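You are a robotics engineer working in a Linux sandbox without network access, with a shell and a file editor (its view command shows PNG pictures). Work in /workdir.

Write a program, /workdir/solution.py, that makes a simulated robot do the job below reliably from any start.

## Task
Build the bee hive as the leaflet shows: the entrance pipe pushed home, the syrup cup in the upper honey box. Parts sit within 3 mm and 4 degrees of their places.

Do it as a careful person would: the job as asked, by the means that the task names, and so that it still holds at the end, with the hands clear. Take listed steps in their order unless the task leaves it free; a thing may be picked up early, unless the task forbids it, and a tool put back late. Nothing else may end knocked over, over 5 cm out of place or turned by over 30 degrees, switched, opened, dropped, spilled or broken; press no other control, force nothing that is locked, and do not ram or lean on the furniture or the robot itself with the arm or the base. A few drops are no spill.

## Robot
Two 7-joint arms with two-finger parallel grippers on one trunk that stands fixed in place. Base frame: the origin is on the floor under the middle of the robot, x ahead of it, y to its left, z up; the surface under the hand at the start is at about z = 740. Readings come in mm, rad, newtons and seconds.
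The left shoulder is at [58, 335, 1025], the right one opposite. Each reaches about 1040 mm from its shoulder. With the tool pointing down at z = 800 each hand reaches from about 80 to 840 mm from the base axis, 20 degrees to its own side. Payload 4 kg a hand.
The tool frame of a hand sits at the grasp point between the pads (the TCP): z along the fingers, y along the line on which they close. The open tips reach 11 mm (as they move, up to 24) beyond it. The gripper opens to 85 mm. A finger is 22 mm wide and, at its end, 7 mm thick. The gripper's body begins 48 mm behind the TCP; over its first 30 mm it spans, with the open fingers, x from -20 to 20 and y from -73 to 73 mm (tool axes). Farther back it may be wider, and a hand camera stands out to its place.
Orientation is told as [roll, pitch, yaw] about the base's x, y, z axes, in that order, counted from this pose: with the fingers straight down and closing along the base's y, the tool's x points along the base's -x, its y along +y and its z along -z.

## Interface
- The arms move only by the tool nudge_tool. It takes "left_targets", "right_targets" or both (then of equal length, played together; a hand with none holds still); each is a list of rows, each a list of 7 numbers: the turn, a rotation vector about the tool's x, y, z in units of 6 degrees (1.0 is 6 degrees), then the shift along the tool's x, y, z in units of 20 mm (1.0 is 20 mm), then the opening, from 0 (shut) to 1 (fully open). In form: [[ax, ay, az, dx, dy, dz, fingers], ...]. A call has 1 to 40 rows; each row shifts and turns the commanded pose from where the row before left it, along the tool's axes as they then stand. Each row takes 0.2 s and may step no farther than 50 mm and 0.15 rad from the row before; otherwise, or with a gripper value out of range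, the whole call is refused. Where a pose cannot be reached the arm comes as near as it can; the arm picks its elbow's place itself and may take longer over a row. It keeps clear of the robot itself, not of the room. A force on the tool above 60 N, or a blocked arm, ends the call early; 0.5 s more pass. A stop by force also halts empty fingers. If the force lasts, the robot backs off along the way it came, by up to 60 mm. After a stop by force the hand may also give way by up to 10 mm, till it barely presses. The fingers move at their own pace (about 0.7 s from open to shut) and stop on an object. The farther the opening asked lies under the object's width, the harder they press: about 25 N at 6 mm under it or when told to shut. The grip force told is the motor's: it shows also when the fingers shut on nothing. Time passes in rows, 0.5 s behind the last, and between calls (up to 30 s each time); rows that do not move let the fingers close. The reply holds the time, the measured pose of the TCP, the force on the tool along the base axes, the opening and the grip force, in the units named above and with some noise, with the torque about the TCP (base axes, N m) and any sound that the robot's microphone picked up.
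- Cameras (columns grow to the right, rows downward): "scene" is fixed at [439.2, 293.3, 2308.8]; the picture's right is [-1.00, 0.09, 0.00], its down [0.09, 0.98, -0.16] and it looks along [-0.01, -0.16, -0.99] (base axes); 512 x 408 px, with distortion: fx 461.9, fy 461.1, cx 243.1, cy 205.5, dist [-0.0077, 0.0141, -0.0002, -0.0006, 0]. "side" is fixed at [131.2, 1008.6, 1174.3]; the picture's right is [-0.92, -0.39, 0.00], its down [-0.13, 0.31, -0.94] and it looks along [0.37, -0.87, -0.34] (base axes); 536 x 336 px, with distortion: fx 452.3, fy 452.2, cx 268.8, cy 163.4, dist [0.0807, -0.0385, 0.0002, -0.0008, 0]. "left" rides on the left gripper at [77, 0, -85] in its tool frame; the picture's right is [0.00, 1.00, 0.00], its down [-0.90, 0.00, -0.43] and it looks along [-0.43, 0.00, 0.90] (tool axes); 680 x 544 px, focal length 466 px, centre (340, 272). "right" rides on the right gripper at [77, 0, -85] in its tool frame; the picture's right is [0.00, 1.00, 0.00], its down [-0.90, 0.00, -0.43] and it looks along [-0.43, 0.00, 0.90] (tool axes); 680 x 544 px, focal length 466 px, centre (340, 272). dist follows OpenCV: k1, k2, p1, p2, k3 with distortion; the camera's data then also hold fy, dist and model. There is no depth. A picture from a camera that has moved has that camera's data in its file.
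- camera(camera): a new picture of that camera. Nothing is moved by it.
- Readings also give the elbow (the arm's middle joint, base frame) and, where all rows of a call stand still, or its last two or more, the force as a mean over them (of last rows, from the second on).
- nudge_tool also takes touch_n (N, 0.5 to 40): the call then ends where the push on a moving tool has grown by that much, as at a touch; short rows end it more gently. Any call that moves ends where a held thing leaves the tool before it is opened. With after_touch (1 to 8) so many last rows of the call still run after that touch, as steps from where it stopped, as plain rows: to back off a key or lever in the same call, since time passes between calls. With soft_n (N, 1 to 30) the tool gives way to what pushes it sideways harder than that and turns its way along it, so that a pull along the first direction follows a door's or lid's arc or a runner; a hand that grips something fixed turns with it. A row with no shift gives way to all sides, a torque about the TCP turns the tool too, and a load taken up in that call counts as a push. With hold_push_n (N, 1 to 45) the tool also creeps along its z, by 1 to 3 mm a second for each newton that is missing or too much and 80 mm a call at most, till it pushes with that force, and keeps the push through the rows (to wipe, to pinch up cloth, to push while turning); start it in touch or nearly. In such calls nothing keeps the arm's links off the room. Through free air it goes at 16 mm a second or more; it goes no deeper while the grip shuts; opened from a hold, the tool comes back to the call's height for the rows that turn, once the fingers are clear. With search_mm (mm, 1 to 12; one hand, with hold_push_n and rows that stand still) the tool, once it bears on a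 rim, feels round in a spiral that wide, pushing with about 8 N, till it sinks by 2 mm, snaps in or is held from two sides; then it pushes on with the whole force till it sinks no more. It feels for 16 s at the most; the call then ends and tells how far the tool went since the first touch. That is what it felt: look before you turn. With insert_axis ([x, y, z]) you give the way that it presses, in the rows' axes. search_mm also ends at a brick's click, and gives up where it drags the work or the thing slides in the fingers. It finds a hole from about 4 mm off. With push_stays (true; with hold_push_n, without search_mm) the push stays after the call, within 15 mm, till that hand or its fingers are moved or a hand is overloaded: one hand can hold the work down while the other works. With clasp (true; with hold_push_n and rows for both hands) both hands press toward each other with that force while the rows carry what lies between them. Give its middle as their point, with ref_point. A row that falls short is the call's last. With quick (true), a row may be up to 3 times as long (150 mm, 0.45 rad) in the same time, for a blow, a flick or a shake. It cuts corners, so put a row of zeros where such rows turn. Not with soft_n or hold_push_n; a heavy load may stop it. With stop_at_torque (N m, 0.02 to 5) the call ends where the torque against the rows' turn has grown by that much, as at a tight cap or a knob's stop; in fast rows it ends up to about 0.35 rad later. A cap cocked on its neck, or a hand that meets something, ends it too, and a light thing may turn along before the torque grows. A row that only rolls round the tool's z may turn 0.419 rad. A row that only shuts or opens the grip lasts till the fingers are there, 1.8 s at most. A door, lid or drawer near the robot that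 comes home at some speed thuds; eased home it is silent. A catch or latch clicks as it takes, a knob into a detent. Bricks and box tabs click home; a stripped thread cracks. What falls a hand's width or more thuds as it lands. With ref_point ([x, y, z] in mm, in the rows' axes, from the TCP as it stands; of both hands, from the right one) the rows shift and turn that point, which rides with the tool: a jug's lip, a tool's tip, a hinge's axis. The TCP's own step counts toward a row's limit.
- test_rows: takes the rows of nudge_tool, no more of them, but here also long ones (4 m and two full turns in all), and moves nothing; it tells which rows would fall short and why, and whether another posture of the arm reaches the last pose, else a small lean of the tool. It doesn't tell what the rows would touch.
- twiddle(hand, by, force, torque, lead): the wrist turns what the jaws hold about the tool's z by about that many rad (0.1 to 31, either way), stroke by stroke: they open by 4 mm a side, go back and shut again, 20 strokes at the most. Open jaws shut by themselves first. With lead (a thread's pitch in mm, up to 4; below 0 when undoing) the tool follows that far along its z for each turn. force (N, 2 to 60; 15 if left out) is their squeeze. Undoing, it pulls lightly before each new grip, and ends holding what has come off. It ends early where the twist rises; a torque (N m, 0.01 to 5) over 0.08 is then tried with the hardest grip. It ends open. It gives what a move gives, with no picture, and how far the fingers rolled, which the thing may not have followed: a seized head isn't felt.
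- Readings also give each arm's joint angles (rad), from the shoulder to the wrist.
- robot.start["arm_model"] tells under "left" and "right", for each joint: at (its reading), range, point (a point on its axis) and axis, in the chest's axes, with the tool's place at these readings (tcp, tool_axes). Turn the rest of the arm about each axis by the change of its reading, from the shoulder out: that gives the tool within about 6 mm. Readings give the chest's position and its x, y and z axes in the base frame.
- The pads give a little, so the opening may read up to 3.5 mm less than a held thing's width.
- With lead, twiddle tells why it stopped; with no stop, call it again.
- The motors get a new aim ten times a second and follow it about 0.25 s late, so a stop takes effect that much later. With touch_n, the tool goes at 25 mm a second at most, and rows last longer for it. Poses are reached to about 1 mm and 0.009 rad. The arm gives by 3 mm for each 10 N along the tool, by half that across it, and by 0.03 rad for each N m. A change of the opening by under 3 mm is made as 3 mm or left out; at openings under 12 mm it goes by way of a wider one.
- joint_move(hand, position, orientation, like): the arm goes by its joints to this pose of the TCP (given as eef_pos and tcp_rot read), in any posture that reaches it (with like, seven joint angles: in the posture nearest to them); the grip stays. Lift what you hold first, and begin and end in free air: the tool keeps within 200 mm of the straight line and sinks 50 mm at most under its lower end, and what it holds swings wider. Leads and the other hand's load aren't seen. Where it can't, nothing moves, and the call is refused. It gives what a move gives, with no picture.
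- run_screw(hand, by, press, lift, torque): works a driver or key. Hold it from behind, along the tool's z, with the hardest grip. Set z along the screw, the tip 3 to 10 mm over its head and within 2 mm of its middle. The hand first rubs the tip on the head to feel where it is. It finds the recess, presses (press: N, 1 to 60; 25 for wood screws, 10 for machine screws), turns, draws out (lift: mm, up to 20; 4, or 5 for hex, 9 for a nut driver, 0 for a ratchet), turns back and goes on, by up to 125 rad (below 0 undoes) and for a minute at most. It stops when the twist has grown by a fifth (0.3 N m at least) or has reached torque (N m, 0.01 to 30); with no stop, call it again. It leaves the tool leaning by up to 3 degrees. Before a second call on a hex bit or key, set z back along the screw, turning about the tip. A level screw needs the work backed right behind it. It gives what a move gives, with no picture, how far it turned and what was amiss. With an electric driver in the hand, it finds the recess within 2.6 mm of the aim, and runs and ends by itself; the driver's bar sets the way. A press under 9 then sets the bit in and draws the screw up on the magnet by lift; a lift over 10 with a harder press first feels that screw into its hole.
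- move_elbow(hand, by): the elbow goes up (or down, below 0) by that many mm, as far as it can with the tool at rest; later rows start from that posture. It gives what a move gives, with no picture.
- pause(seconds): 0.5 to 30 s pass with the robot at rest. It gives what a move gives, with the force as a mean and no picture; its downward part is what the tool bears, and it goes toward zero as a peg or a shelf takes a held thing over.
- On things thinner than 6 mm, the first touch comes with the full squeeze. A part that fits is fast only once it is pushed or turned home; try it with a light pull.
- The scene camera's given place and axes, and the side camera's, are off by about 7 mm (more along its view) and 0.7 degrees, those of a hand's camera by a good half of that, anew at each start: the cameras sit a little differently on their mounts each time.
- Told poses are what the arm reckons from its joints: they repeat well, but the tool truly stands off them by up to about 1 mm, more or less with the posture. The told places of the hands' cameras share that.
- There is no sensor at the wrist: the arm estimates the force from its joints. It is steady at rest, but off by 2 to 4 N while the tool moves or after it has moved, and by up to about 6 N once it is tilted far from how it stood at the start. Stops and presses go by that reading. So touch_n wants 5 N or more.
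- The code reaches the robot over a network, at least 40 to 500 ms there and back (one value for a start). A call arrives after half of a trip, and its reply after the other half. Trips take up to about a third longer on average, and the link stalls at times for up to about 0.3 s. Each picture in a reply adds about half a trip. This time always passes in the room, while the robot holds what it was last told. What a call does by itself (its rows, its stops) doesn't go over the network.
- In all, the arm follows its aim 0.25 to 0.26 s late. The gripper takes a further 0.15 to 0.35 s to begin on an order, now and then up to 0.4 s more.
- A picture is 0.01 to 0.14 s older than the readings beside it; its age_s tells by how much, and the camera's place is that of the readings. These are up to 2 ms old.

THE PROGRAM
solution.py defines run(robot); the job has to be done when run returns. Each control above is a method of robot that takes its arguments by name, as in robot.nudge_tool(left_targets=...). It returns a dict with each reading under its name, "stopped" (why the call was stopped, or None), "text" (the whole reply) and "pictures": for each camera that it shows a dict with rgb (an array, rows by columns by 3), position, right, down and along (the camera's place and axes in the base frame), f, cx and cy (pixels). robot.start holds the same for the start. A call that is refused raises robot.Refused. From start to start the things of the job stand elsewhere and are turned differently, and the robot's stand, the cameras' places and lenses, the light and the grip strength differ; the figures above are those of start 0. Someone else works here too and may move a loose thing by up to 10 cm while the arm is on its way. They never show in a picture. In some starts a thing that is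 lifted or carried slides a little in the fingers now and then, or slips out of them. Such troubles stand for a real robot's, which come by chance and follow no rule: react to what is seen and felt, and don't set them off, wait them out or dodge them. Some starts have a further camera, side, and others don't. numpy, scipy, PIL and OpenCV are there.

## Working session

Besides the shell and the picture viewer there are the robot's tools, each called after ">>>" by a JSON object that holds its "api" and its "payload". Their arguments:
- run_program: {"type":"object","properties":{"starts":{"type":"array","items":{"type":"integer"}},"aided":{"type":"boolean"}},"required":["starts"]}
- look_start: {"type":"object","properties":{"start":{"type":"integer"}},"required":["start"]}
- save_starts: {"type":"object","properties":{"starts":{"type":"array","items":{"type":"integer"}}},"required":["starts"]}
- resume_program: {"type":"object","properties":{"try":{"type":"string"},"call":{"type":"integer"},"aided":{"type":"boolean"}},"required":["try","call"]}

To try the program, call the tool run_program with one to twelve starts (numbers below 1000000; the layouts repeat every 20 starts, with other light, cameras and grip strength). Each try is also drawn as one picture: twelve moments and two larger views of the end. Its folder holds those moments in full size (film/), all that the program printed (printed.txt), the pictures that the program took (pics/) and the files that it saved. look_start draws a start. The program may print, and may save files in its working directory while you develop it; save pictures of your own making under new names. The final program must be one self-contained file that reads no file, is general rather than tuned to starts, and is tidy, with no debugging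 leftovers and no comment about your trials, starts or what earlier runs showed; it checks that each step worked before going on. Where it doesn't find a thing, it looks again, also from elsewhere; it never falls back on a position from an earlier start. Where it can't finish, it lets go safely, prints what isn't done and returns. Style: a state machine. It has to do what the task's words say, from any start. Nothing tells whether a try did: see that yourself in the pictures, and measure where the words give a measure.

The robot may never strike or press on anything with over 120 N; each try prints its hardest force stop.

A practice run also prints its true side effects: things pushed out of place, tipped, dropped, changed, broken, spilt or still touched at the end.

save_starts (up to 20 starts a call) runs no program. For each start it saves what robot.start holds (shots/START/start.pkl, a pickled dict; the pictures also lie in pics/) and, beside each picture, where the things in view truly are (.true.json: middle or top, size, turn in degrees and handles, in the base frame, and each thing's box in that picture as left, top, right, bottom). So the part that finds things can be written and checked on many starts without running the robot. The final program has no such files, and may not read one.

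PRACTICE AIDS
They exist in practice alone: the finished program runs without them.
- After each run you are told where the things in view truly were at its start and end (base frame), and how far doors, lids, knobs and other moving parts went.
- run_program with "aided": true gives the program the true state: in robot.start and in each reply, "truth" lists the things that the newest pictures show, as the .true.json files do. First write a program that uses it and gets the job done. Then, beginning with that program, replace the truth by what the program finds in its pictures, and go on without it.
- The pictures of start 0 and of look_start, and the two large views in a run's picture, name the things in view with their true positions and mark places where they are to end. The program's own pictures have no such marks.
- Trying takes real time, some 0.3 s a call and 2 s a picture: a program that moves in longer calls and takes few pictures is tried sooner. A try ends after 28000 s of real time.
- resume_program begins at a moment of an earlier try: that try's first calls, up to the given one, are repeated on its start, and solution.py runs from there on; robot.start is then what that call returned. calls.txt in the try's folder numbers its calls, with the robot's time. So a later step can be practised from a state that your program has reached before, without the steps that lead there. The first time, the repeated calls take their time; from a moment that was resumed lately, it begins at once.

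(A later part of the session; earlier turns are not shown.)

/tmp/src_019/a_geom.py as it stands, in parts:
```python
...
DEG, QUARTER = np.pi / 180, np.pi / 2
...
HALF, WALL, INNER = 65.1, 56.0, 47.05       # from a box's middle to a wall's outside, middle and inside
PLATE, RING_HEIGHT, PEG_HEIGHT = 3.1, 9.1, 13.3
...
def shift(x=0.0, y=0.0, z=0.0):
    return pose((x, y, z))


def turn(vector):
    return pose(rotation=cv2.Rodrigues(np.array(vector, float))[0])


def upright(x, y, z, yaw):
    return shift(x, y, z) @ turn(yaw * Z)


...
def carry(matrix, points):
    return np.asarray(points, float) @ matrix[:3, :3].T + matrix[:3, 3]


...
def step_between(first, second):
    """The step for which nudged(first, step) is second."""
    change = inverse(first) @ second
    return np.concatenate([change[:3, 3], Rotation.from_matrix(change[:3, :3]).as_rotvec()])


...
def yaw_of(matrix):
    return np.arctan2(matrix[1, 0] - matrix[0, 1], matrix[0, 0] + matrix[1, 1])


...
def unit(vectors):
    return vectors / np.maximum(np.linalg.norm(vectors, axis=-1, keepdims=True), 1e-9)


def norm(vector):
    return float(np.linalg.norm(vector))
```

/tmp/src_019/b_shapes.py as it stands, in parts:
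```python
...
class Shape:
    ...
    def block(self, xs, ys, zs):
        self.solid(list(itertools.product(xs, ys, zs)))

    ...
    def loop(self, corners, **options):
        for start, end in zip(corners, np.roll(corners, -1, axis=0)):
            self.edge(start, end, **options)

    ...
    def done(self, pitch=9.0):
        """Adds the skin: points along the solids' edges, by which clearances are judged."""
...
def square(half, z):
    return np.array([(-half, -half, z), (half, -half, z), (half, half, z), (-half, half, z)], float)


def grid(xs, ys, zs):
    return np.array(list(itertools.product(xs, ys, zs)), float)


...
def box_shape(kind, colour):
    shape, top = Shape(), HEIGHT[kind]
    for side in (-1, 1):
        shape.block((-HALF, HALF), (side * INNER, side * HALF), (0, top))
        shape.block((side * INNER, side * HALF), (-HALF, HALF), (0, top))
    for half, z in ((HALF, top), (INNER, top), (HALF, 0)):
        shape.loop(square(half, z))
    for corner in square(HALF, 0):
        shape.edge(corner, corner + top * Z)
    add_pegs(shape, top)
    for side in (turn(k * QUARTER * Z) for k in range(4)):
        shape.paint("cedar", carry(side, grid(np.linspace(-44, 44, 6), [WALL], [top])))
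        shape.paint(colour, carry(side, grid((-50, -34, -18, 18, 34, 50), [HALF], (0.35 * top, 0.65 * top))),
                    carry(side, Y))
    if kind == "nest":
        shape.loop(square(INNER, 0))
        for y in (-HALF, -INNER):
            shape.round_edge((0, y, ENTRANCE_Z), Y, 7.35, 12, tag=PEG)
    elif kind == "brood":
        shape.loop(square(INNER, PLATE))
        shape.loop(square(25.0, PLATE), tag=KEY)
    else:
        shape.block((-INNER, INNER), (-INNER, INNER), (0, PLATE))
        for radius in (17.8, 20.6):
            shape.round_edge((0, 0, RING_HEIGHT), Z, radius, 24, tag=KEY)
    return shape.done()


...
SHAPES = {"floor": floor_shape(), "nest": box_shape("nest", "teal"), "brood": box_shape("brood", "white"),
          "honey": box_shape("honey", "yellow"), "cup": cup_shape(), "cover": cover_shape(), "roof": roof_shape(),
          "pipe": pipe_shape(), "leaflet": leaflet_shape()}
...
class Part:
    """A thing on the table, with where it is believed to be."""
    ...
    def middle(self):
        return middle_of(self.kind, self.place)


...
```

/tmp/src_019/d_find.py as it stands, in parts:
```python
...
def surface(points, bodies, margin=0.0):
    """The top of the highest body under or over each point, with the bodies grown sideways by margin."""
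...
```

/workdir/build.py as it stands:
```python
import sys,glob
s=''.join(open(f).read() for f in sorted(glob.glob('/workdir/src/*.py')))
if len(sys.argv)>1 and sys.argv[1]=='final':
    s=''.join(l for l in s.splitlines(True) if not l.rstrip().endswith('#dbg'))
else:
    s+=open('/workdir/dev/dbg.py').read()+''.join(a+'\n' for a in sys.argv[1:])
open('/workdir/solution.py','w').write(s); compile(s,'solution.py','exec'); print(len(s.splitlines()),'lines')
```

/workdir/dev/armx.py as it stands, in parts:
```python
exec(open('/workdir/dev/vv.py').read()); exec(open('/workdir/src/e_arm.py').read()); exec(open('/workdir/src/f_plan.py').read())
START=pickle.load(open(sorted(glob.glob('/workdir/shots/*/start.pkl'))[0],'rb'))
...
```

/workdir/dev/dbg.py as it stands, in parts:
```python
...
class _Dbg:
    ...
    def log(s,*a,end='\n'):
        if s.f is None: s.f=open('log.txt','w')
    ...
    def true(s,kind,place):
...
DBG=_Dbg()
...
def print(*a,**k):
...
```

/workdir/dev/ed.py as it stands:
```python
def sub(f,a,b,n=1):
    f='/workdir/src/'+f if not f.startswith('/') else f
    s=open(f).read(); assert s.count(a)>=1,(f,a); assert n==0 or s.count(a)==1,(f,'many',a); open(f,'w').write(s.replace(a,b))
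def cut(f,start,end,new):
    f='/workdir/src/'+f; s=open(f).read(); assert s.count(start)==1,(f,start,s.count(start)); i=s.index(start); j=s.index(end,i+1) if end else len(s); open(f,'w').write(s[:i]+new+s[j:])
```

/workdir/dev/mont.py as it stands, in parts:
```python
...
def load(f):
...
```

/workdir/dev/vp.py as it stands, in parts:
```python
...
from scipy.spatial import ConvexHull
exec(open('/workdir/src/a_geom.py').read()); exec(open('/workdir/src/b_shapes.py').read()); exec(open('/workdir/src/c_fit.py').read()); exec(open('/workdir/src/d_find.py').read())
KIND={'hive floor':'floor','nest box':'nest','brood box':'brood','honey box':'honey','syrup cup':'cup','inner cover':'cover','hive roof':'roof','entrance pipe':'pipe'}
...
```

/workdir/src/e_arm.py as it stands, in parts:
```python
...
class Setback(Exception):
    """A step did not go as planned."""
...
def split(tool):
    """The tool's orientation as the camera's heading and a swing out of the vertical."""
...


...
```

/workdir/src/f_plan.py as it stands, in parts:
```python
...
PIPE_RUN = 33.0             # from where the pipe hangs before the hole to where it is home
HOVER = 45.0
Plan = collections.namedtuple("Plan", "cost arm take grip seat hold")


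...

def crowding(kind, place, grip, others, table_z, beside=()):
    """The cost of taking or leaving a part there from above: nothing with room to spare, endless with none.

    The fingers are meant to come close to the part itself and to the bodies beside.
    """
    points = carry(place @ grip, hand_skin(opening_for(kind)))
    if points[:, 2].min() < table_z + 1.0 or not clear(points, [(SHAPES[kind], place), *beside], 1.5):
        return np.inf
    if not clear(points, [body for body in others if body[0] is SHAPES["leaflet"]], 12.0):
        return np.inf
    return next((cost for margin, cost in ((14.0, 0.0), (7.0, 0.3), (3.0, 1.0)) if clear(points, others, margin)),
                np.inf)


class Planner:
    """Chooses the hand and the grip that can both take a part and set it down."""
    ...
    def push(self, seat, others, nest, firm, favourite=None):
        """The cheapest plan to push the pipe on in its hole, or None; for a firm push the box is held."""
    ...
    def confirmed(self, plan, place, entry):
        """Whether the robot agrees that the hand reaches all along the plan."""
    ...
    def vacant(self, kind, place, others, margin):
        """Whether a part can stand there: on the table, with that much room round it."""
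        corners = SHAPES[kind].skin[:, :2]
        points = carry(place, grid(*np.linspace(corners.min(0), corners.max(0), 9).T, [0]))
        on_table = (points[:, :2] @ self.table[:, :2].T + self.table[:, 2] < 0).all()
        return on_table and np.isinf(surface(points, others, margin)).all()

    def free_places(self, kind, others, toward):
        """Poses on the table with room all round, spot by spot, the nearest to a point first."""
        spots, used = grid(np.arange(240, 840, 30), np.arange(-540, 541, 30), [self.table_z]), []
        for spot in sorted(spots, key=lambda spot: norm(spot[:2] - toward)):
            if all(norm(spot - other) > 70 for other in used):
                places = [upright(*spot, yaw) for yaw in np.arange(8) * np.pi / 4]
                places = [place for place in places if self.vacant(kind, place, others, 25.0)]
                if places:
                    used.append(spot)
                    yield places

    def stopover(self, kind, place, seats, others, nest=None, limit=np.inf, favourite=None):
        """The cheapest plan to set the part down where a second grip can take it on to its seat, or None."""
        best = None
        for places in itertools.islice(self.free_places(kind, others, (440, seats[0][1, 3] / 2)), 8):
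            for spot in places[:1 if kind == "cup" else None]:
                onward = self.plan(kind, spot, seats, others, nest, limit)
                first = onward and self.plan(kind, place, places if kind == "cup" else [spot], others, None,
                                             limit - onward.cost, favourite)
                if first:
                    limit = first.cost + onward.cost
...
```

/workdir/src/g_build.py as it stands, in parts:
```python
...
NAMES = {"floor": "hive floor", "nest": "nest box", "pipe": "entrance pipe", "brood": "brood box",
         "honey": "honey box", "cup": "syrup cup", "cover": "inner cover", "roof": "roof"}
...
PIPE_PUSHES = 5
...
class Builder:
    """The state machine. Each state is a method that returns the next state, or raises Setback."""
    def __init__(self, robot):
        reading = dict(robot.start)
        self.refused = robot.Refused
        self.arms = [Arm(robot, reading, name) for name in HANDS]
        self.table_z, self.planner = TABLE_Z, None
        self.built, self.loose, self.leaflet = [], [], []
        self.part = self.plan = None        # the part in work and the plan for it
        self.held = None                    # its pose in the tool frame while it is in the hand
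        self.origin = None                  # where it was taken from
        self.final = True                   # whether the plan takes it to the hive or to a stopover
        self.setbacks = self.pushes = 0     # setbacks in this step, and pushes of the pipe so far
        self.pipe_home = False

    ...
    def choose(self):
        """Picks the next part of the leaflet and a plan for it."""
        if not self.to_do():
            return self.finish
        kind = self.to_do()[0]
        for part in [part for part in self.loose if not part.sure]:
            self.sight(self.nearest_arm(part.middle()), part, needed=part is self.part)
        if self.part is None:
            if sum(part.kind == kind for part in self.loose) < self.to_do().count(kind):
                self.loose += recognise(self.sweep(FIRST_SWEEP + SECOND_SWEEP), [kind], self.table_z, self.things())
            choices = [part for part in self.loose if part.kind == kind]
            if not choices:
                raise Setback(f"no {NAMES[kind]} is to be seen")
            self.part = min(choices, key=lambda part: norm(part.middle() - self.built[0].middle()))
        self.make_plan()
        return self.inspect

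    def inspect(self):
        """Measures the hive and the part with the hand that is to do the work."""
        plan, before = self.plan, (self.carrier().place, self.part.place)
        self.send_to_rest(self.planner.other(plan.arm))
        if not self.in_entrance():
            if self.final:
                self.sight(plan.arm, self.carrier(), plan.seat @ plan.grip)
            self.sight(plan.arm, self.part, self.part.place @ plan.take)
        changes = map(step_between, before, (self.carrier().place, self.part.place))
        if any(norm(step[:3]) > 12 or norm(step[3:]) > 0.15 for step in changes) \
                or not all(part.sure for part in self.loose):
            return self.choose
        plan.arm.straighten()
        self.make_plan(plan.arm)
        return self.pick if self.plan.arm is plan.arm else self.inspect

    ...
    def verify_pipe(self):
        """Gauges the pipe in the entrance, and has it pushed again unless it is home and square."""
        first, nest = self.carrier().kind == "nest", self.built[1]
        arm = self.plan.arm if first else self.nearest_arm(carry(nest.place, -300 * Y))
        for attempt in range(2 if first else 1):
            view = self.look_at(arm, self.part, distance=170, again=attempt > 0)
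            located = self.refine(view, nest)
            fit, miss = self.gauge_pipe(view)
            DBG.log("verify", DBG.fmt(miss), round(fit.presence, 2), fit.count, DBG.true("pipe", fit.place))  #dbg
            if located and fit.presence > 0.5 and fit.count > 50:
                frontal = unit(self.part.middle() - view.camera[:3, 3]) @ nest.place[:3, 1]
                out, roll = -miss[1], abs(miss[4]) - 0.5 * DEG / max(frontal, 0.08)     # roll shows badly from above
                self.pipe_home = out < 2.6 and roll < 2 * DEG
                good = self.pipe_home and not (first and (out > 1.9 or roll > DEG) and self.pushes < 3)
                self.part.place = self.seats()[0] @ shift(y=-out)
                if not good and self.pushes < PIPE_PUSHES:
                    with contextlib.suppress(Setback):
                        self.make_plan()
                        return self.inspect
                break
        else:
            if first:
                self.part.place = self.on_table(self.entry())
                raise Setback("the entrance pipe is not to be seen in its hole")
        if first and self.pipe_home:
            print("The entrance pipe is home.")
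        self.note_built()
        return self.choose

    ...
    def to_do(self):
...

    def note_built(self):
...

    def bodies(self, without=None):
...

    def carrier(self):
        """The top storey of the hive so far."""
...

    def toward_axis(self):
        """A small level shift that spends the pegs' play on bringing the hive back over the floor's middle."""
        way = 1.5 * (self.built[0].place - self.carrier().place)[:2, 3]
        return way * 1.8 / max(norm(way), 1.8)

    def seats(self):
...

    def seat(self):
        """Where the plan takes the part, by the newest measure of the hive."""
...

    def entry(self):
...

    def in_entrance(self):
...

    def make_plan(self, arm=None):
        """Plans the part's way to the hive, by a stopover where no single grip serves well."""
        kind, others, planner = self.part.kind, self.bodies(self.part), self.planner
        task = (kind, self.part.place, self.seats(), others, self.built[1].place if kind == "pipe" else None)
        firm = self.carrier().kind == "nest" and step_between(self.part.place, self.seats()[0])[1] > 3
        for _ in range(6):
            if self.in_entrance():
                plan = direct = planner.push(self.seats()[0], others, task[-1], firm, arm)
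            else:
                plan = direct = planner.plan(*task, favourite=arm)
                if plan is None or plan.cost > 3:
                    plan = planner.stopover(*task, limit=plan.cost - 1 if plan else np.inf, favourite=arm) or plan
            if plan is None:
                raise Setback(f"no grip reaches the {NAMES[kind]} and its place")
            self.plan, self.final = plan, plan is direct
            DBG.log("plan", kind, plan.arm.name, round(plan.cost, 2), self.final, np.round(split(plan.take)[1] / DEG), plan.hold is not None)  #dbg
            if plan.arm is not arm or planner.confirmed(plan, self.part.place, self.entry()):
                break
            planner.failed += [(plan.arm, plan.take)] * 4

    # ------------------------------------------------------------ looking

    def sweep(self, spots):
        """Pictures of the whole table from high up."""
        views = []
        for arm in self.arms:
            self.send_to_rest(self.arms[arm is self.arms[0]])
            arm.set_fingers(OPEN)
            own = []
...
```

View /workdir/runs/025_start39/film.png

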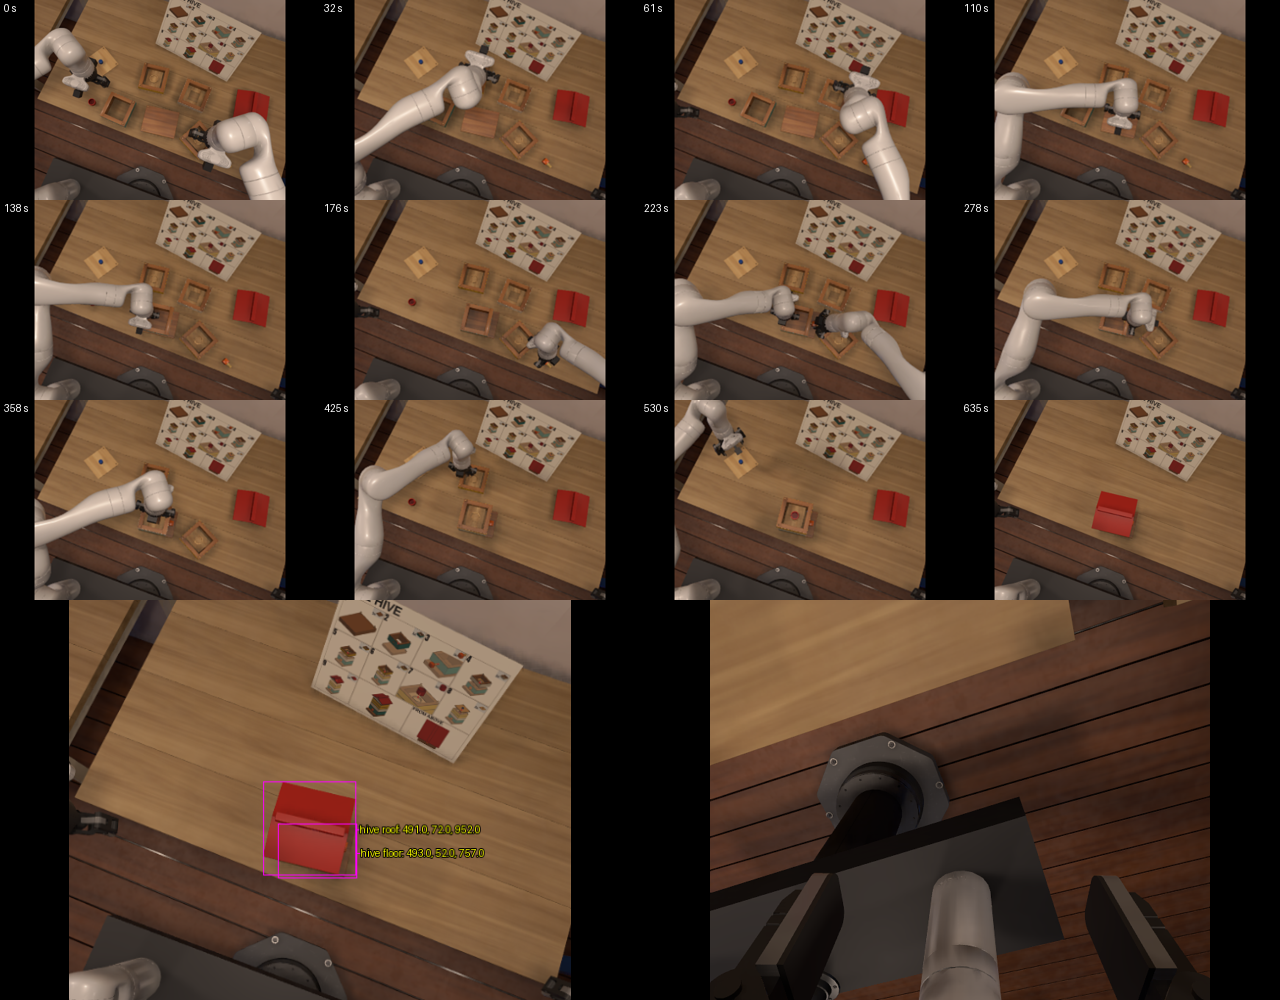

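```bash
cd /workdir && ls runs/025_start39/film start0 start0/pics; ls shots | head -30; ls shots/0 shots/0/pics 2>/dev/null; head -c 1500 shots/0/pics/000_scene.true.json
```

```text
runs/025_start39/film:
00_0s.png
01_32s.png
02_61s.png
03_110s.png
04_138s.png
05_176s.png
06_223s.png
07_278s.png
08_358s.png
09_425s.png
10_530s.png
11_635s.png

start0:
pics

start0/pics:
000_left.json
000_left.png
000_right.json
000_right.png
000_scene.json
000_scene.png
000_side.json
000_side.png
0
1
10
11
12
13
14
15
16
17
18
19
2
3
4
5
6
7
8
9
shots/0:
pics
start.pkl

shots/0/pics:
000_left.json
000_left.png
000_left.true.json
000_right.json
000_right.png
000_right.true.json
000_scene.json
000_scene.png
000_scene.true.json
000_side.json
000_side.png
000_side.true.json
{"time_s": 0.0, "things": [{"name": "hive floor", "centre": [374.0, -8.0, 757.0], "size": [130.0, 165.0, 35.0], "yaw": 67.0, "tilt": 0, "foot_top_z": [740.0, 775.0], "box": [226, 169, 283, 217]}, {"name": "nest box", "centre": [380.0, 243.0, 771.0], "size": [130.0, 130.0, 63.0], "yaw": 92.0, "tilt": 0, "foot_top_z": [740.0, 803.0], "box": [239, 250, 282, 289]}, {"name": "brood box", "centre": [573.0, -87.0, 766.0], "size": [130.0, 130.0, 53.0], "yaw": -125.0, "tilt": 0, "foot_top_z": [740.0, 793.0], "box": [168, 150, 221, 203]}, {"name": "honey box", "centre": [371.0, -195.0, 762.0], "size": [130.0, 130.0, 45.0], "yaw": 74.0, "tilt": 0, "foot_top_z": [740.0, 785.0], "box": [228, 121, 272, 164]}, {"name": "honey box", "centre": [601.0, 212.0, 762.0], "size": [130.0, 130.0, 45.0], "yaw": 114.0, "tilt": 0, "foot_top_z": [740.0, 785.0], "box": [166, 237, 219, 290]}, {"name": "syrup cup", "centre": [418.0, 402.0, 752.0], "size": [34.0, 34.0, 24.0], "yaw": -5.0, "tilt": 0, "foot_top_z": [740.0, 764.0], "box": [247, 311, 258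, 322]}, {"name": "inner cover", "centre": [559.0, 482.0, 750.0], "size": [130.0, 130.0, 20.0], "yaw": -139.0, "tilt": 0, "foot_top_z": [740.0, 760.0], "box": [184, 317, 240, 374]}, {"name": "hive roof", "centre": [522.0, -441.0, 772.0], "size": [160.0, 156.0, 64.0], "yaw": 139.0, "tilt": 0, "foot_top_z": [740.0, 804.0], "box": [171, 50, 215, 108]}, {"name": "entrance pipe", "centre": [301.0, -398.0, 752.0], "size": [24.0, 47.0, 24.0], "yaw": 7.0, "tilt": 0, "foo
```

```bash
cd /workdir && cat > /tmp/e2.py <<'EOF'
exec(open('/workdir/dev/ed.py').read())
g='g_build.py'
sub('b_shapes.py','''        shape.loop(square(INNER, PLATE))
''','''        for side in (-1, 1):
            shape.block((-INNER, INNER), (side * 25, side * INNER), (0, PLATE))
            shape.block((side * 25, side * INNER), (-INNER, INNER), (0, PLATE))
        shape.loop(square(INNER, PLATE))
''')
sub(g,'''                frontal = unit(self.part.middle() - view.camera[:3, 3]) @ nest.place[:3, 1]
                out, roll = -miss[1], abs(miss[4]) - 0.5 * DEG / max(frontal, 0.08)     # roll shows badly from above
                self.pipe_home = out < 2.6 and roll < 2 * DEG
                good = self.pipe_home and not (first and (out > 1.9 or roll > DEG) and self.pushes < 3)
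                self.part.place = self.seats()[0] @ shift(y=-out)
                if not good and self.pushes < PIPE_PUSHES:
                    with contextlib.suppress(Setback):
                        self.make_plan()
                        return self.inspect
                break
''','''                out, roll = -miss[1], abs(miss[4])
                self.pipe_home = out < 2.7 and roll < 8.5 * DEG
                good = self.pipe_home and not (first and out > 1.9 and self.pushes < 3)
                self.part.place = self.seats()[0] @ shift(y=-out)
                if not good and self.pushes < PIPE_PUSHES and self.make_plan():
                    return self.inspect
                break
''')
sub(g,'''        way = 1.5 * (self.built[0].place - self.carrier().place)[:2, 3]
''','''        way = 1.5 * (np.mean([part.place for part in self.built[:2]], axis=0) - self.carrier().place)[:2, 3]
''')
sub(g,'''        if self.part is None:
            if sum(''','''        if self.part is None or self.part.kind != kind:
            if sum(''')
sub(g,'''        self.make_plan()
        return self.inspect

    def inspect(self):''','''        return self.inspect if self.make_plan() else self.make_room

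    def make_room(self):
        """Turns from a part that no grip serves to a neighbour that is in the way, to carry that off."""
        hindered, self.keep_clear = self.part, np.array([self.part.middle(), self.seats()[0][:3, 3]])
        gaps = {part: gap_to(self.keep_clear, part.kind, part.place) for part in self.loose}
        for self.part in sorted(self.loose, key=gaps.get):
            if self.part.kind != hindered.kind and gaps[self.part] < ELBOW_ROOM and self.make_plan():
                print(f"The {NAMES[self.part.kind]} is in the way of the {NAMES[hindered.kind]}.")
                self.setbacks += 1
                return self.inspect
        self.part = hindered
        raise Setback(f"no grip reaches the {NAMES[hindered.kind]} and its place")

    def inspect(self):''')
sub(g,'''        self.make_plan(plan.arm)
        return self.pick''','''        if not self.make_plan(plan.arm):
            return self.choose
        return self.pick''')
cut(g,'''    def make_plan(self, arm=None):''','''    # ------------------------------------------------------------ looking''','''    def make_plan(self, arm=None):
        """Plans the part's way, by a stopover where no single grip serves well; returns whether there is one."""
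        kind, others, planner = self.part.kind, self.bodies(self.part), self.planner
        for _ in range(6):
            if kind != self.to_do()[0]:
                plan, direct = planner.removal(kind, self.part.place, others, self.keep_clear, arm), None
            elif self.in_entrance():
                firm = self.carrier().kind == "nest" and step_between(self.part.place, self.seats()[0])[1] > 3
                plan = direct = planner.push(self.seats()[0], others, self.built[1].place, firm, arm)
            else:
                task = (kind, self.part.place, self.seats(), others, self.built[1].place if kind == "pipe" else None)
                plan = direct = planner.plan(*task, favourite=arm)
                if plan is None or plan.cost > 3:
                    plan = planner.stopover(*task, limit=plan.cost - 1 if plan else np.inf, favourite=arm) or plan
            if plan is None:
                return False
            self.plan, self.final = plan, plan is direct
            DBG.log("plan", kind, plan.arm.name, round(plan.cost, 2), self.final, np.round(split(plan.take)[1] / DEG), plan.hold is not None)  #dbg
            if plan.arm is not arm or planner.confirmed(plan, self.part.place, self.entry()):
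                break
            planner.failed += [(plan.arm, plan.take)] * 4
        return True

''')
sub(g,'''        self.final = True                   # whether''','''        self.keep_clear = None              # the points that a part which is in the way has to leave free
        self.final = True                   # whether''')
f='f_plan.py'
sub(f,'''HOVER = 45.0
''','''HOVER = 45.0
ELBOW_ROOM = 85.0           # a part that is farther than this from where the fingers work is not in their way
''')
sub(f,'''def crowding(kind''','''def gap_to(points, kind, place):
    return np.linalg.norm(carry(place, SHAPES[kind].skin)[:, None, :2] - points[:, :2], axis=-1).min()


def crowding(kind''')
sub(f,'''    def free_places(self, kind, others, toward):
        """Poses on the table with room all round, spot by spot, the nearest to a point first."""
        spots, used = grid(np.arange(240, 840, 30), np.arange(-540, 541, 30), [self.table_z]), []
        for spot in sorted(spots, key=lambda spot: norm(spot[:2] - toward)):
            if all(norm(spot - other) > 70 for other in used):
                places = [upright(*spot, yaw) for yaw in np.arange(8) * np.pi / 4]
                places = [place for place in places if self.vacant(kind, place, others, 25.0)]
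                if places:
                    used.append(spot)
                    yield places
''','''    def free_places(self, kind, others, toward):
        """Poses on the table with room all round, spot by spot, the roomy ones and those near a point first."""
        spots, used = grid(np.arange(240, 840, 30), np.arange(-540, 541, 30), [self.table_z]), []
        for margin, spot in itertools.product((25.0, 10.0), sorted(spots, key=lambda spot: norm(spot[:2] - toward))):
            if all(norm(spot - other) > 70 for other in used):
                places = [upright(*spot, yaw) for yaw in np.arange(8) * np.pi / 4]
                places = [place for place in places if self.vacant(kind, place, others, margin)]
                if places:
                    used.append(spot)
                    yield places

    def removal(self, kind, place, others, keep_clear, favourite=None):
        """A plan to carry a part to a free place away from the points, or None."""
        for places in self.free_places(kind, others, place[:2, 3]):
            places = [spot for spot in places if gap_to(keep_clear, kind, spot) > ELBOW_ROOM]
            plan = self.plan(kind, place, places, others, limit=4.0, favourite=favourite) if places else None
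            if plan:
                return plan
        return None
''')
EOF
python3 /tmp/e2.py && python3 build.py && cat dev/vp.py | head -30; ls dev
```

```text
1861 lines
import pickle,glob,sys
from scipy.spatial import ConvexHull
exec(open('/workdir/src/a_geom.py').read()); exec(open('/workdir/src/b_shapes.py').read()); exec(open('/workdir/src/c_fit.py').read()); exec(open('/workdir/src/d_find.py').read())
KIND={'hive floor':'floor','nest box':'nest','brood box':'brood','honey box':'honey','syrup cup':'cup','inner cover':'cover','hive roof':'roof','entrance pipe':'pipe'}
def true_pose(t):
    k=KIND[t['name']]; T=upright(t['centre'][0],t['centre'][1],740 if t['foot_top_z'][0]<742 else t['foot_top_z'][0],t['yaw']*DEG)
    if k=='floor': T=T@shift(0,17.5,0)
    if k=='pipe': T=T@shift(0,-12.5,0)
    return k,T
def tool_of(read,h):
    return pose(read[h+'_eef_pos'],Rotation.from_euler('xyz',read[h+'_tcp_rot']).as_matrix()@np.diag([-1,1,-1.]))
def draw(view,items,s=2,gain=1.2):
    im=cv2.resize(np.clip(view.rgb[:,:,::-1]*gain,0,255).astype(np.uint8),None,fx=s,fy=s,interpolation=cv2.INTER_CUBIC)
    for sh,T,others in items:
        o=Outline(view,sh,T,others)
        if len(o.pixels)==0: continue
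        off,cl=o.matches(2)
        for p,f,c in zip(o.pixels,off,cl):
            cv2.circle(im,tuple(int(round(v)) for v in (p+0.5)*s-0.5),1,(0,255,0) if abs(f)<1 and c>0.3 else (255,0,255),-1)
    return im
def draw_solids(im,view,sh,T,s=1):
    for n,d,c in sh.solids:
        w=carry(T,c); px=view.project(w)
        if (carry(inverse(view.camera),w)[:,2]>1).all():
            cv2.polylines(im,[cv2.convexHull(((px+0.5)*s).astype(np.int32))],True,(255,255,0),1)

def load_run(d,pat='p*_sv.pkl'):
    truth=[true_pose(t) for t in pickle.load(open(d+'/truth0.pkl','rb')) if t['name'] in KIND]
    views=[]
    for f in sorted(glob.glob(d+'/'+pat)):
armx.py
ba0.py
ba1.py
chain.py
col1.py
dbg.py
det1.py
det2.py
drift.py
ed.py
ex_head.py
exm.py
exp1.py
exp2.py
exp_common.py
exs.py
lib0.py
meas.py
mont.py
pl1.py
rollst.py
shapes_p.py
sv1.py
sv2.py
t1.py
vp.py
vv.py
```

```bash
cd /workdir && cat dev/pl1.py; cat build.py; cat src/a_geom.py | head -60
```

```text
exec(open('/workdir/dev/vp.py').read()); exec(open('/workdir/src/e_arm.py').read()); exec(open('/workdir/src/f_plan.py').read())
import json,time
PITCH={'floor':22,'nest':49.7,'brood':39.7,'honey':31.7,'cover':3.1}
def layout(s):
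    st=pickle.load(open(f'/workdir/shots/{s}/start.pkl','rb')); seen={}
    for f in glob.glob(f'/workdir/shots/{s}/pics/*.true.json'):
        j=json.load(open(f)); j=j if isinstance(j,list) else j.get('things',j)
        for t in j: seen[(t['name'],tuple(t['centre']))]=t
    parts=[Part(*true_pose(t)) for t in seen.values() if t['name'] in KIND]
    leaf=[Part('leaflet',upright(*t['centre'][:2],740,t['yaw']*DEG)@shift(y=-96.5)) for t in seen.values() if 'leaflet' in t['name']]
    return st,parts,leaf
def desc(p):
    h,sw=split(p.grip); return f"{p.arm.name[0]}{p.cost:.1f}/{sw[1]/DEG:.0f}"+('s' if p.take is not p.grip and not np.allclose(p.take,p.grip) else '')
if __name__=='__main__':
  for s in range(int(sys.argv[1]),20,2):
    st,parts,leaf=layout(s); t0=time.time()
    arms=[Arm(None,st,h) for h in HANDS]; pl=Planner(arms,740,np.vstack([carry(p.place,p.shape.skin) for p in parts]))
    built=[p for p in parts if p.kind=='floor']; top=built[0]; msg=f'{s} n={len(parts)} leaf={len(leaf)}: '
    for kind in ("nest","pipe","brood","honey","honey","cup","cover","roof"):
        c=[p for p in parts if p.kind==kind and p not in built]
        if not c: msg+=kind+':missing '; continue
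        part=c[0]; others=bodies_of(p for p in parts+leaf if p is not part); nest=top.place if kind=='pipe' else None
        seats=[top.place@shift(0,-76.1,11.5)] if kind=='pipe' else [top.place@upright(0,0,3.1,k*np.pi/8) for k in range(16)] if kind=='cup' else [top.place@upright(0,0,PITCH[top.kind],k*np.pi) for k in range(1+(kind=='roof'))]
        p=pl.plan(kind,part.place,seats,others,nest); msg+=kind+':'+(desc(p) if p else 'NONE')
        if p is None or p.cost>3:
            q=pl.stopover(kind,part.place,seats,others,nest,p.cost-1.5 if p else np.inf)
            if q: p=pl.plan(kind,q.seat,seats,others,nest); msg+=f' via{np.round(q.seat[:2,3])}{desc(q)}>{desc(p)}'
        if kind=='pipe' and p: msg+='h-' if p.hold is None else f'h{np.round(p.hold[:2,3])}'
        msg+=' '; part.place=p.seat if p else seats[0]; built.append(part)
        if kind not in('pipe','cup'): top=part
    print(msg,round(time.time()-t0),flush=True)
import sys,glob
s=''.join(open(f).read() for f in sorted(glob.glob('/workdir/src/*.py')))
if len(sys.argv)>1 and sys.argv[1]=='final':
    s=''.join(l for l in s.splitlines(True) if not l.rstrip().endswith('#dbg'))
else:
    s+=open('/workdir/dev/dbg.py').read()+''.join(a+'\n' for a in sys.argv[1:])
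open('/workdir/solution.py','w').write(s); compile(s,'solution.py','exec'); print(len(s.splitlines()),'lines')
"""Builds the bee hive as its leaflet shows.

Lengths are in mm and angles in rad. A pose is a 4 x 4 matrix. A part's frame has its origin in the
middle of its underside, z up and y toward the back of the hive, where the pegs are.
"""
import collections
import contextlib
import functools
import itertools

import cv2
import numpy as np
from scipy import ndimage, optimize
from scipy.spatial import ConvexHull
from scipy.spatial.transform import Rotation

DEG, QUARTER = np.pi / 180, np.pi / 2
X, Y, Z = np.eye(3)
TABLE_Z = 740.0
HANDS = ("left", "right")
BOXES = ("nest", "brood", "honey")

HEIGHT = {"floor": 22.0, "nest": 49.2, "brood": 39.0, "honey": 31.1, "cover": 3.1, "cup": 23.8, "roof": 63.6,
          "pipe": 23.7}
HALF, WALL, INNER = 65.1, 56.0, 47.05       # from a box's middle to a wall's outside, middle and inside
PLATE, RING_HEIGHT, PEG_HEIGHT = 3.1, 9.1, 13.3
ENTRANCE_Z, PIPE_TIP = 23.5, 36.0
PLAIN, PEG, KEY = range(3)                  # edges: plain, telling back from front, telling the kind


# ---------------------------------------------------------------- poses

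def pose(position=(0, 0, 0), rotation=np.eye(3)):
    matrix = np.eye(4)
    matrix[:3, :3], matrix[:3, 3] = rotation, position
    return matrix


def shift(x=0.0, y=0.0, z=0.0):
    return pose((x, y, z))


def turn(vector):
    return pose(rotation=cv2.Rodrigues(np.array(vector, float))[0])


def upright(x, y, z, yaw):
    return shift(x, y, z) @ turn(yaw * Z)


def inverse(matrix):
    return pose(-matrix[:3, :3].T @ matrix[:3, 3], matrix[:3, :3].T)


def carry(matrix, points):
    return np.asarray(points, float) @ matrix[:3, :3].T + matrix[:3, 3]


def nudged(matrix, step):
    """The pose shifted by step[:3] and turned by step[3:], both in its own axes."""
```

```bash
cd /workdir && cat > dev/pl2.py <<'EOF'
import sys,pickle,glob,json,time,os
src=''.join(open(f).read() for f in sorted(glob.glob('/workdir/src/*.py')))
exec(''.join(l for l in src.splitlines(True) if not l.rstrip().endswith('#dbg')))
KIND={'hive floor':'floor','nest box':'nest','brood box':'brood','honey box':'honey','syrup cup':'cup','inner cover':'cover','hive roof':'roof','entrance pipe':'pipe'}
def true_pose(t):
    k=KIND[t['name']]; T=upright(t['centre'][0],t['centre'][1],740,t['yaw']*DEG)
    return k,T@shift(0,{'floor':17.5,'pipe':-12.5}.get(k,0),0)
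def layout(s):
    st=pickle.load(open(f'/workdir/shots/{s}/start.pkl','rb')); seen={}
    for f in glob.glob(f'/workdir/shots/{s}/pics/*.true.json'):
        for t in json.load(open(f))['things']: seen[(t['name'],tuple(t['centre']))]=t
    return st,[Part(*true_pose(t)) for t in seen.values() if t['name'] in KIND],[Part('leaflet',upright(*t['centre'][:2],740,t['yaw']*DEG)@shift(y=-96.5)) for t in seen.values() if 'leaflet' in t['name']]
class R: Refused=KeyError
def sim(s,seed):
    rng=np.random.default_rng(seed*100+s); st,parts,leaf=layout(s); r=R(); r.start=st
    if len(parts)<9: return
    b=Builder(r); b.built=[p for p in parts if p.kind=='floor']; b.loose=[p for p in parts if p.kind!='floor']; b.leaflet=leaf
    b.planner=Planner(b.arms,740,np.vstack([carry(p.place,p.shape.skin) for p in parts])); b.sight=lambda *a,**k:None
    def jog(p):
        for _ in range(200):
            a=rng.uniform(0,6.3); T=shift(*rng.uniform(50,100)*np.array([np.cos(a),np.sin(a)]))@p.place@turn(rng.normal(0,.3)*Z)
            pts=carry(T,p.shape.skin)
            if np.isinf(surface(pts,b.bodies(p),3.0)).all() and T[0,3]>270 and all(gap_to(q.middle()[None],p.kind,T)>15 and np.isinf(surface(q.middle()[None],[(p.shape,T)],25)).all() for q in parts if q is not p): p.place=T; return
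    if seed: jog(b.loose[rng.integers(8)])
    msg=f'{s}/{seed}: '; t0=time.process_time(); n=0; done=set()
    while b.to_do() and n<16:
        n+=1; k=b.to_do()[0]
        if seed and k in('pipe','cup','roof') and k not in done: done.add(k); jog([p for p in b.loose if p.kind==k][0])
        try:
            nx=b.choose()
            if nx==b.make_room: msg+='ROOM:'; nx()
        except Setback as e: msg+=f'FAIL {k} {b.part.place[:2,3].round()} {yaw_of(b.part.place)/DEG:.0f}'; break
        msg+=f'{b.part.kind[:2]}{b.plan.cost:.1f}'+('' if b.final else '>')+('!' if b.final and k=='pipe' and b.plan.hold is None else '')+' '
        b.part.place=b.seat()
        if b.final: b.note_built()
    print(msg,f'[{time.process_time()-t0:.0f}s]',flush=True)
_p=print
def print(*a,**k):
    if 'flush' in k: _p(*a,**k)
if __name__=='__main__':
    for seed in map(int,sys.argv[1:]):
        for s in range(20): sim(s,seed)
EOF
export OMP_NUM_THREADS=1; (timeout 560 python3 dev/pl2.py 1 3 > /tmp/pl_a.txt 2>&1 &) ; timeout 560 python3 dev/pl2.py 2 4 > /tmp/pl_b.txt 2>&1; sleep 5; cat /tmp/pl_a.txt /tmp/pl_b.txt | wc -l; cat /tmp/pl_a.txt /tmp/pl_b.txt | grep "ROOM\|FAIL\|>\|!\|Error"
```

```text
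75
0/1: ne0.2 ROOM:ro0.0> pi0.4 br0.1 ho0.2 ho0.0 cu0.3 co0.0 ro0.0  [22s]
1/1: ne0.0 pi1.8> pi1.5 br0.6 ho0.0 ho0.1 cu0.4 co0.2 ro0.3  [6s]
5/1: ne0.1 pi0.9 br0.5 ho0.8 ho0.3 cu0.4 co0.3> co0.1 ro0.5  [6s]
11/1: ne0.0 ROOM:ro0.3> pi1.3> pi1.2 br0.0 ho0.1 ho0.0 cu0.3 co0.0 ro0.1  [24s]
16/1: ne0.6 pi1.4> pi1.4 br1.1> br0.4 ho0.4> ho0.4 ho0.7 cu1.4 co0.8 ro0.6  [17s]
18/1: ne0.4 pi1.1> pi1.0 br0.1 ho1.3 ho0.2 cu0.5 co0.5 ro1.0  [5s]
1/3: ne0.0 pi1.5> pi1.5 br0.9 ho0.2 ho0.1 cu0.4 co0.2 ro0.4  [10s]
2/3: ne0.0 ROOM:ho0.3> pi0.4 br0.0 ho0.1 ho0.1 cu0.4 co0.0 ro0.0  [21s]
5/3: ne0.1 pi0.6 br0.5 ho0.8 ho0.3 cu0.4 co0.3> co0.1 ro0.5  [7s]
6/3: ne0.2 pi3.8> pi0.6 br0.3 ho0.5 ho0.2 cu0.4 co0.2 ro0.3  [17s]
8/3: ne0.2 pi3.7> pi0.4 br0.0 ho0.2 ho0.0 cu0.4 co0.1 ro0.0  [28s]
11/3: ne0.0 pi2.2> pi1.3 br0.0 ho0.0 ho0.0 cu0.3 co0.0 ro0.0  [22s]
1/2: ne0.0 pi1.5> pi1.5 br0.6 ho0.0 ho0.1 cu0.6 co0.2 ro0.3  [7s]
3/2: ne0.0 ROOM:ho0.1> pi0.6 br0.0 ho0.1 ho0.0 cu0.4 co0.0 ro0.1  [18s]
5/2: ne0.1 pi0.6 br0.5 ho0.8 ho0.3 cu0.4 co0.3> co0.1 ro0.5  [6s]
16/2: ne0.6 pi1.4> pi1.4 br1.7 ho0.4> ho0.4 ho0.7 cu1.5 co0.8 ro0.6  [14s]
18/2: ne0.4 pi1.4> pi1.0 br0.1 ho0.6 ho0.2 cu0.5 co0.5 ro1.1  [6s]
1/4: ne0.0 pi1.5> pi1.5 br0.6 ho0.2 ho0.1 cu0.4 co0.2 ro0.6  [9s]
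5/4: ne0.1 pi0.6 br0.5 ho0.8 ho0.3 cu0.4 co0.3> co0.1 ro0.5  [6s]
11/4: ne0.0 ROOM:ro0.0> pi1.6> pi1.2 br0.1 ho0.1 ho0.0 cu0.4 co0.0 ro0.0  [42s]
13/4: ne0.1 pi4.3> pi0.6 br0.2 ho0.0 ho0.2 cu0.4 co0.0 ro0.7  [24s]
16/4: ne0.6 pi1.4> pi1.4 br1.7 ho0.4> ho0.4 ho0.7 cu1.3 co0.8 ro0.6  [17s]
18/4: ne0.4 ROOM:ho0.2> ROOM:FAIL pipe [ 540. -459.] 16 [28s]
```

```bash
cd /workdir && cat > /tmp/e3.py <<'EOF'
exec(open('/workdir/dev/ed.py').read())
f='f_plan.py'
sub(f,'''        """Whether a part can stand there: on the table, with that much room round it."""''','''        """Whether a part can stand there: its middle half where parts have stood, with that much room round it."""''')
sub(f,'''        on_table = (points[:, :2] @ self.table[:, :2].T + self.table[:, 2] < 0).all()
''','''        on_table = ((points + place[:3, 3])[:, :2] / 2 @ self.table[:, :2].T + self.table[:, 2] < 0).all()
''')
sub(f,'''np.arange(-540, 541, 30)''','''np.arange(-600, 601, 30)''')
EOF
python3 /tmp/e3.py; export OMP_NUM_THREADS=1; python3 - <<'EOF'
import sys; sys.argv=['x']
exec(open('/workdir/dev/pl2.py').read().split("if __name__")[0])
sim(18,4); sim(11,4); sim(0,1)
EOF
python3 build.py
```

```text
18/4: ne0.4 ROOM:ro0.2> pi1.2> pi1.1 br0.1 ho0.6 ho0.2 cu1.3 co0.5 ro1.1  [22s]
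11/4: ne0.0 ROOM:ro0.5> pi1.2> pi1.2 br0.0 ho0.1 ho0.0 cu0.3 co0.0 ro0.0  [43s]
0/1: ne0.2 ROOM:ro0.0> pi0.4 br0.1 ho0.2 ho0.0 cu0.3 co0.0 ro0.0  [26s]
1861 lines
```

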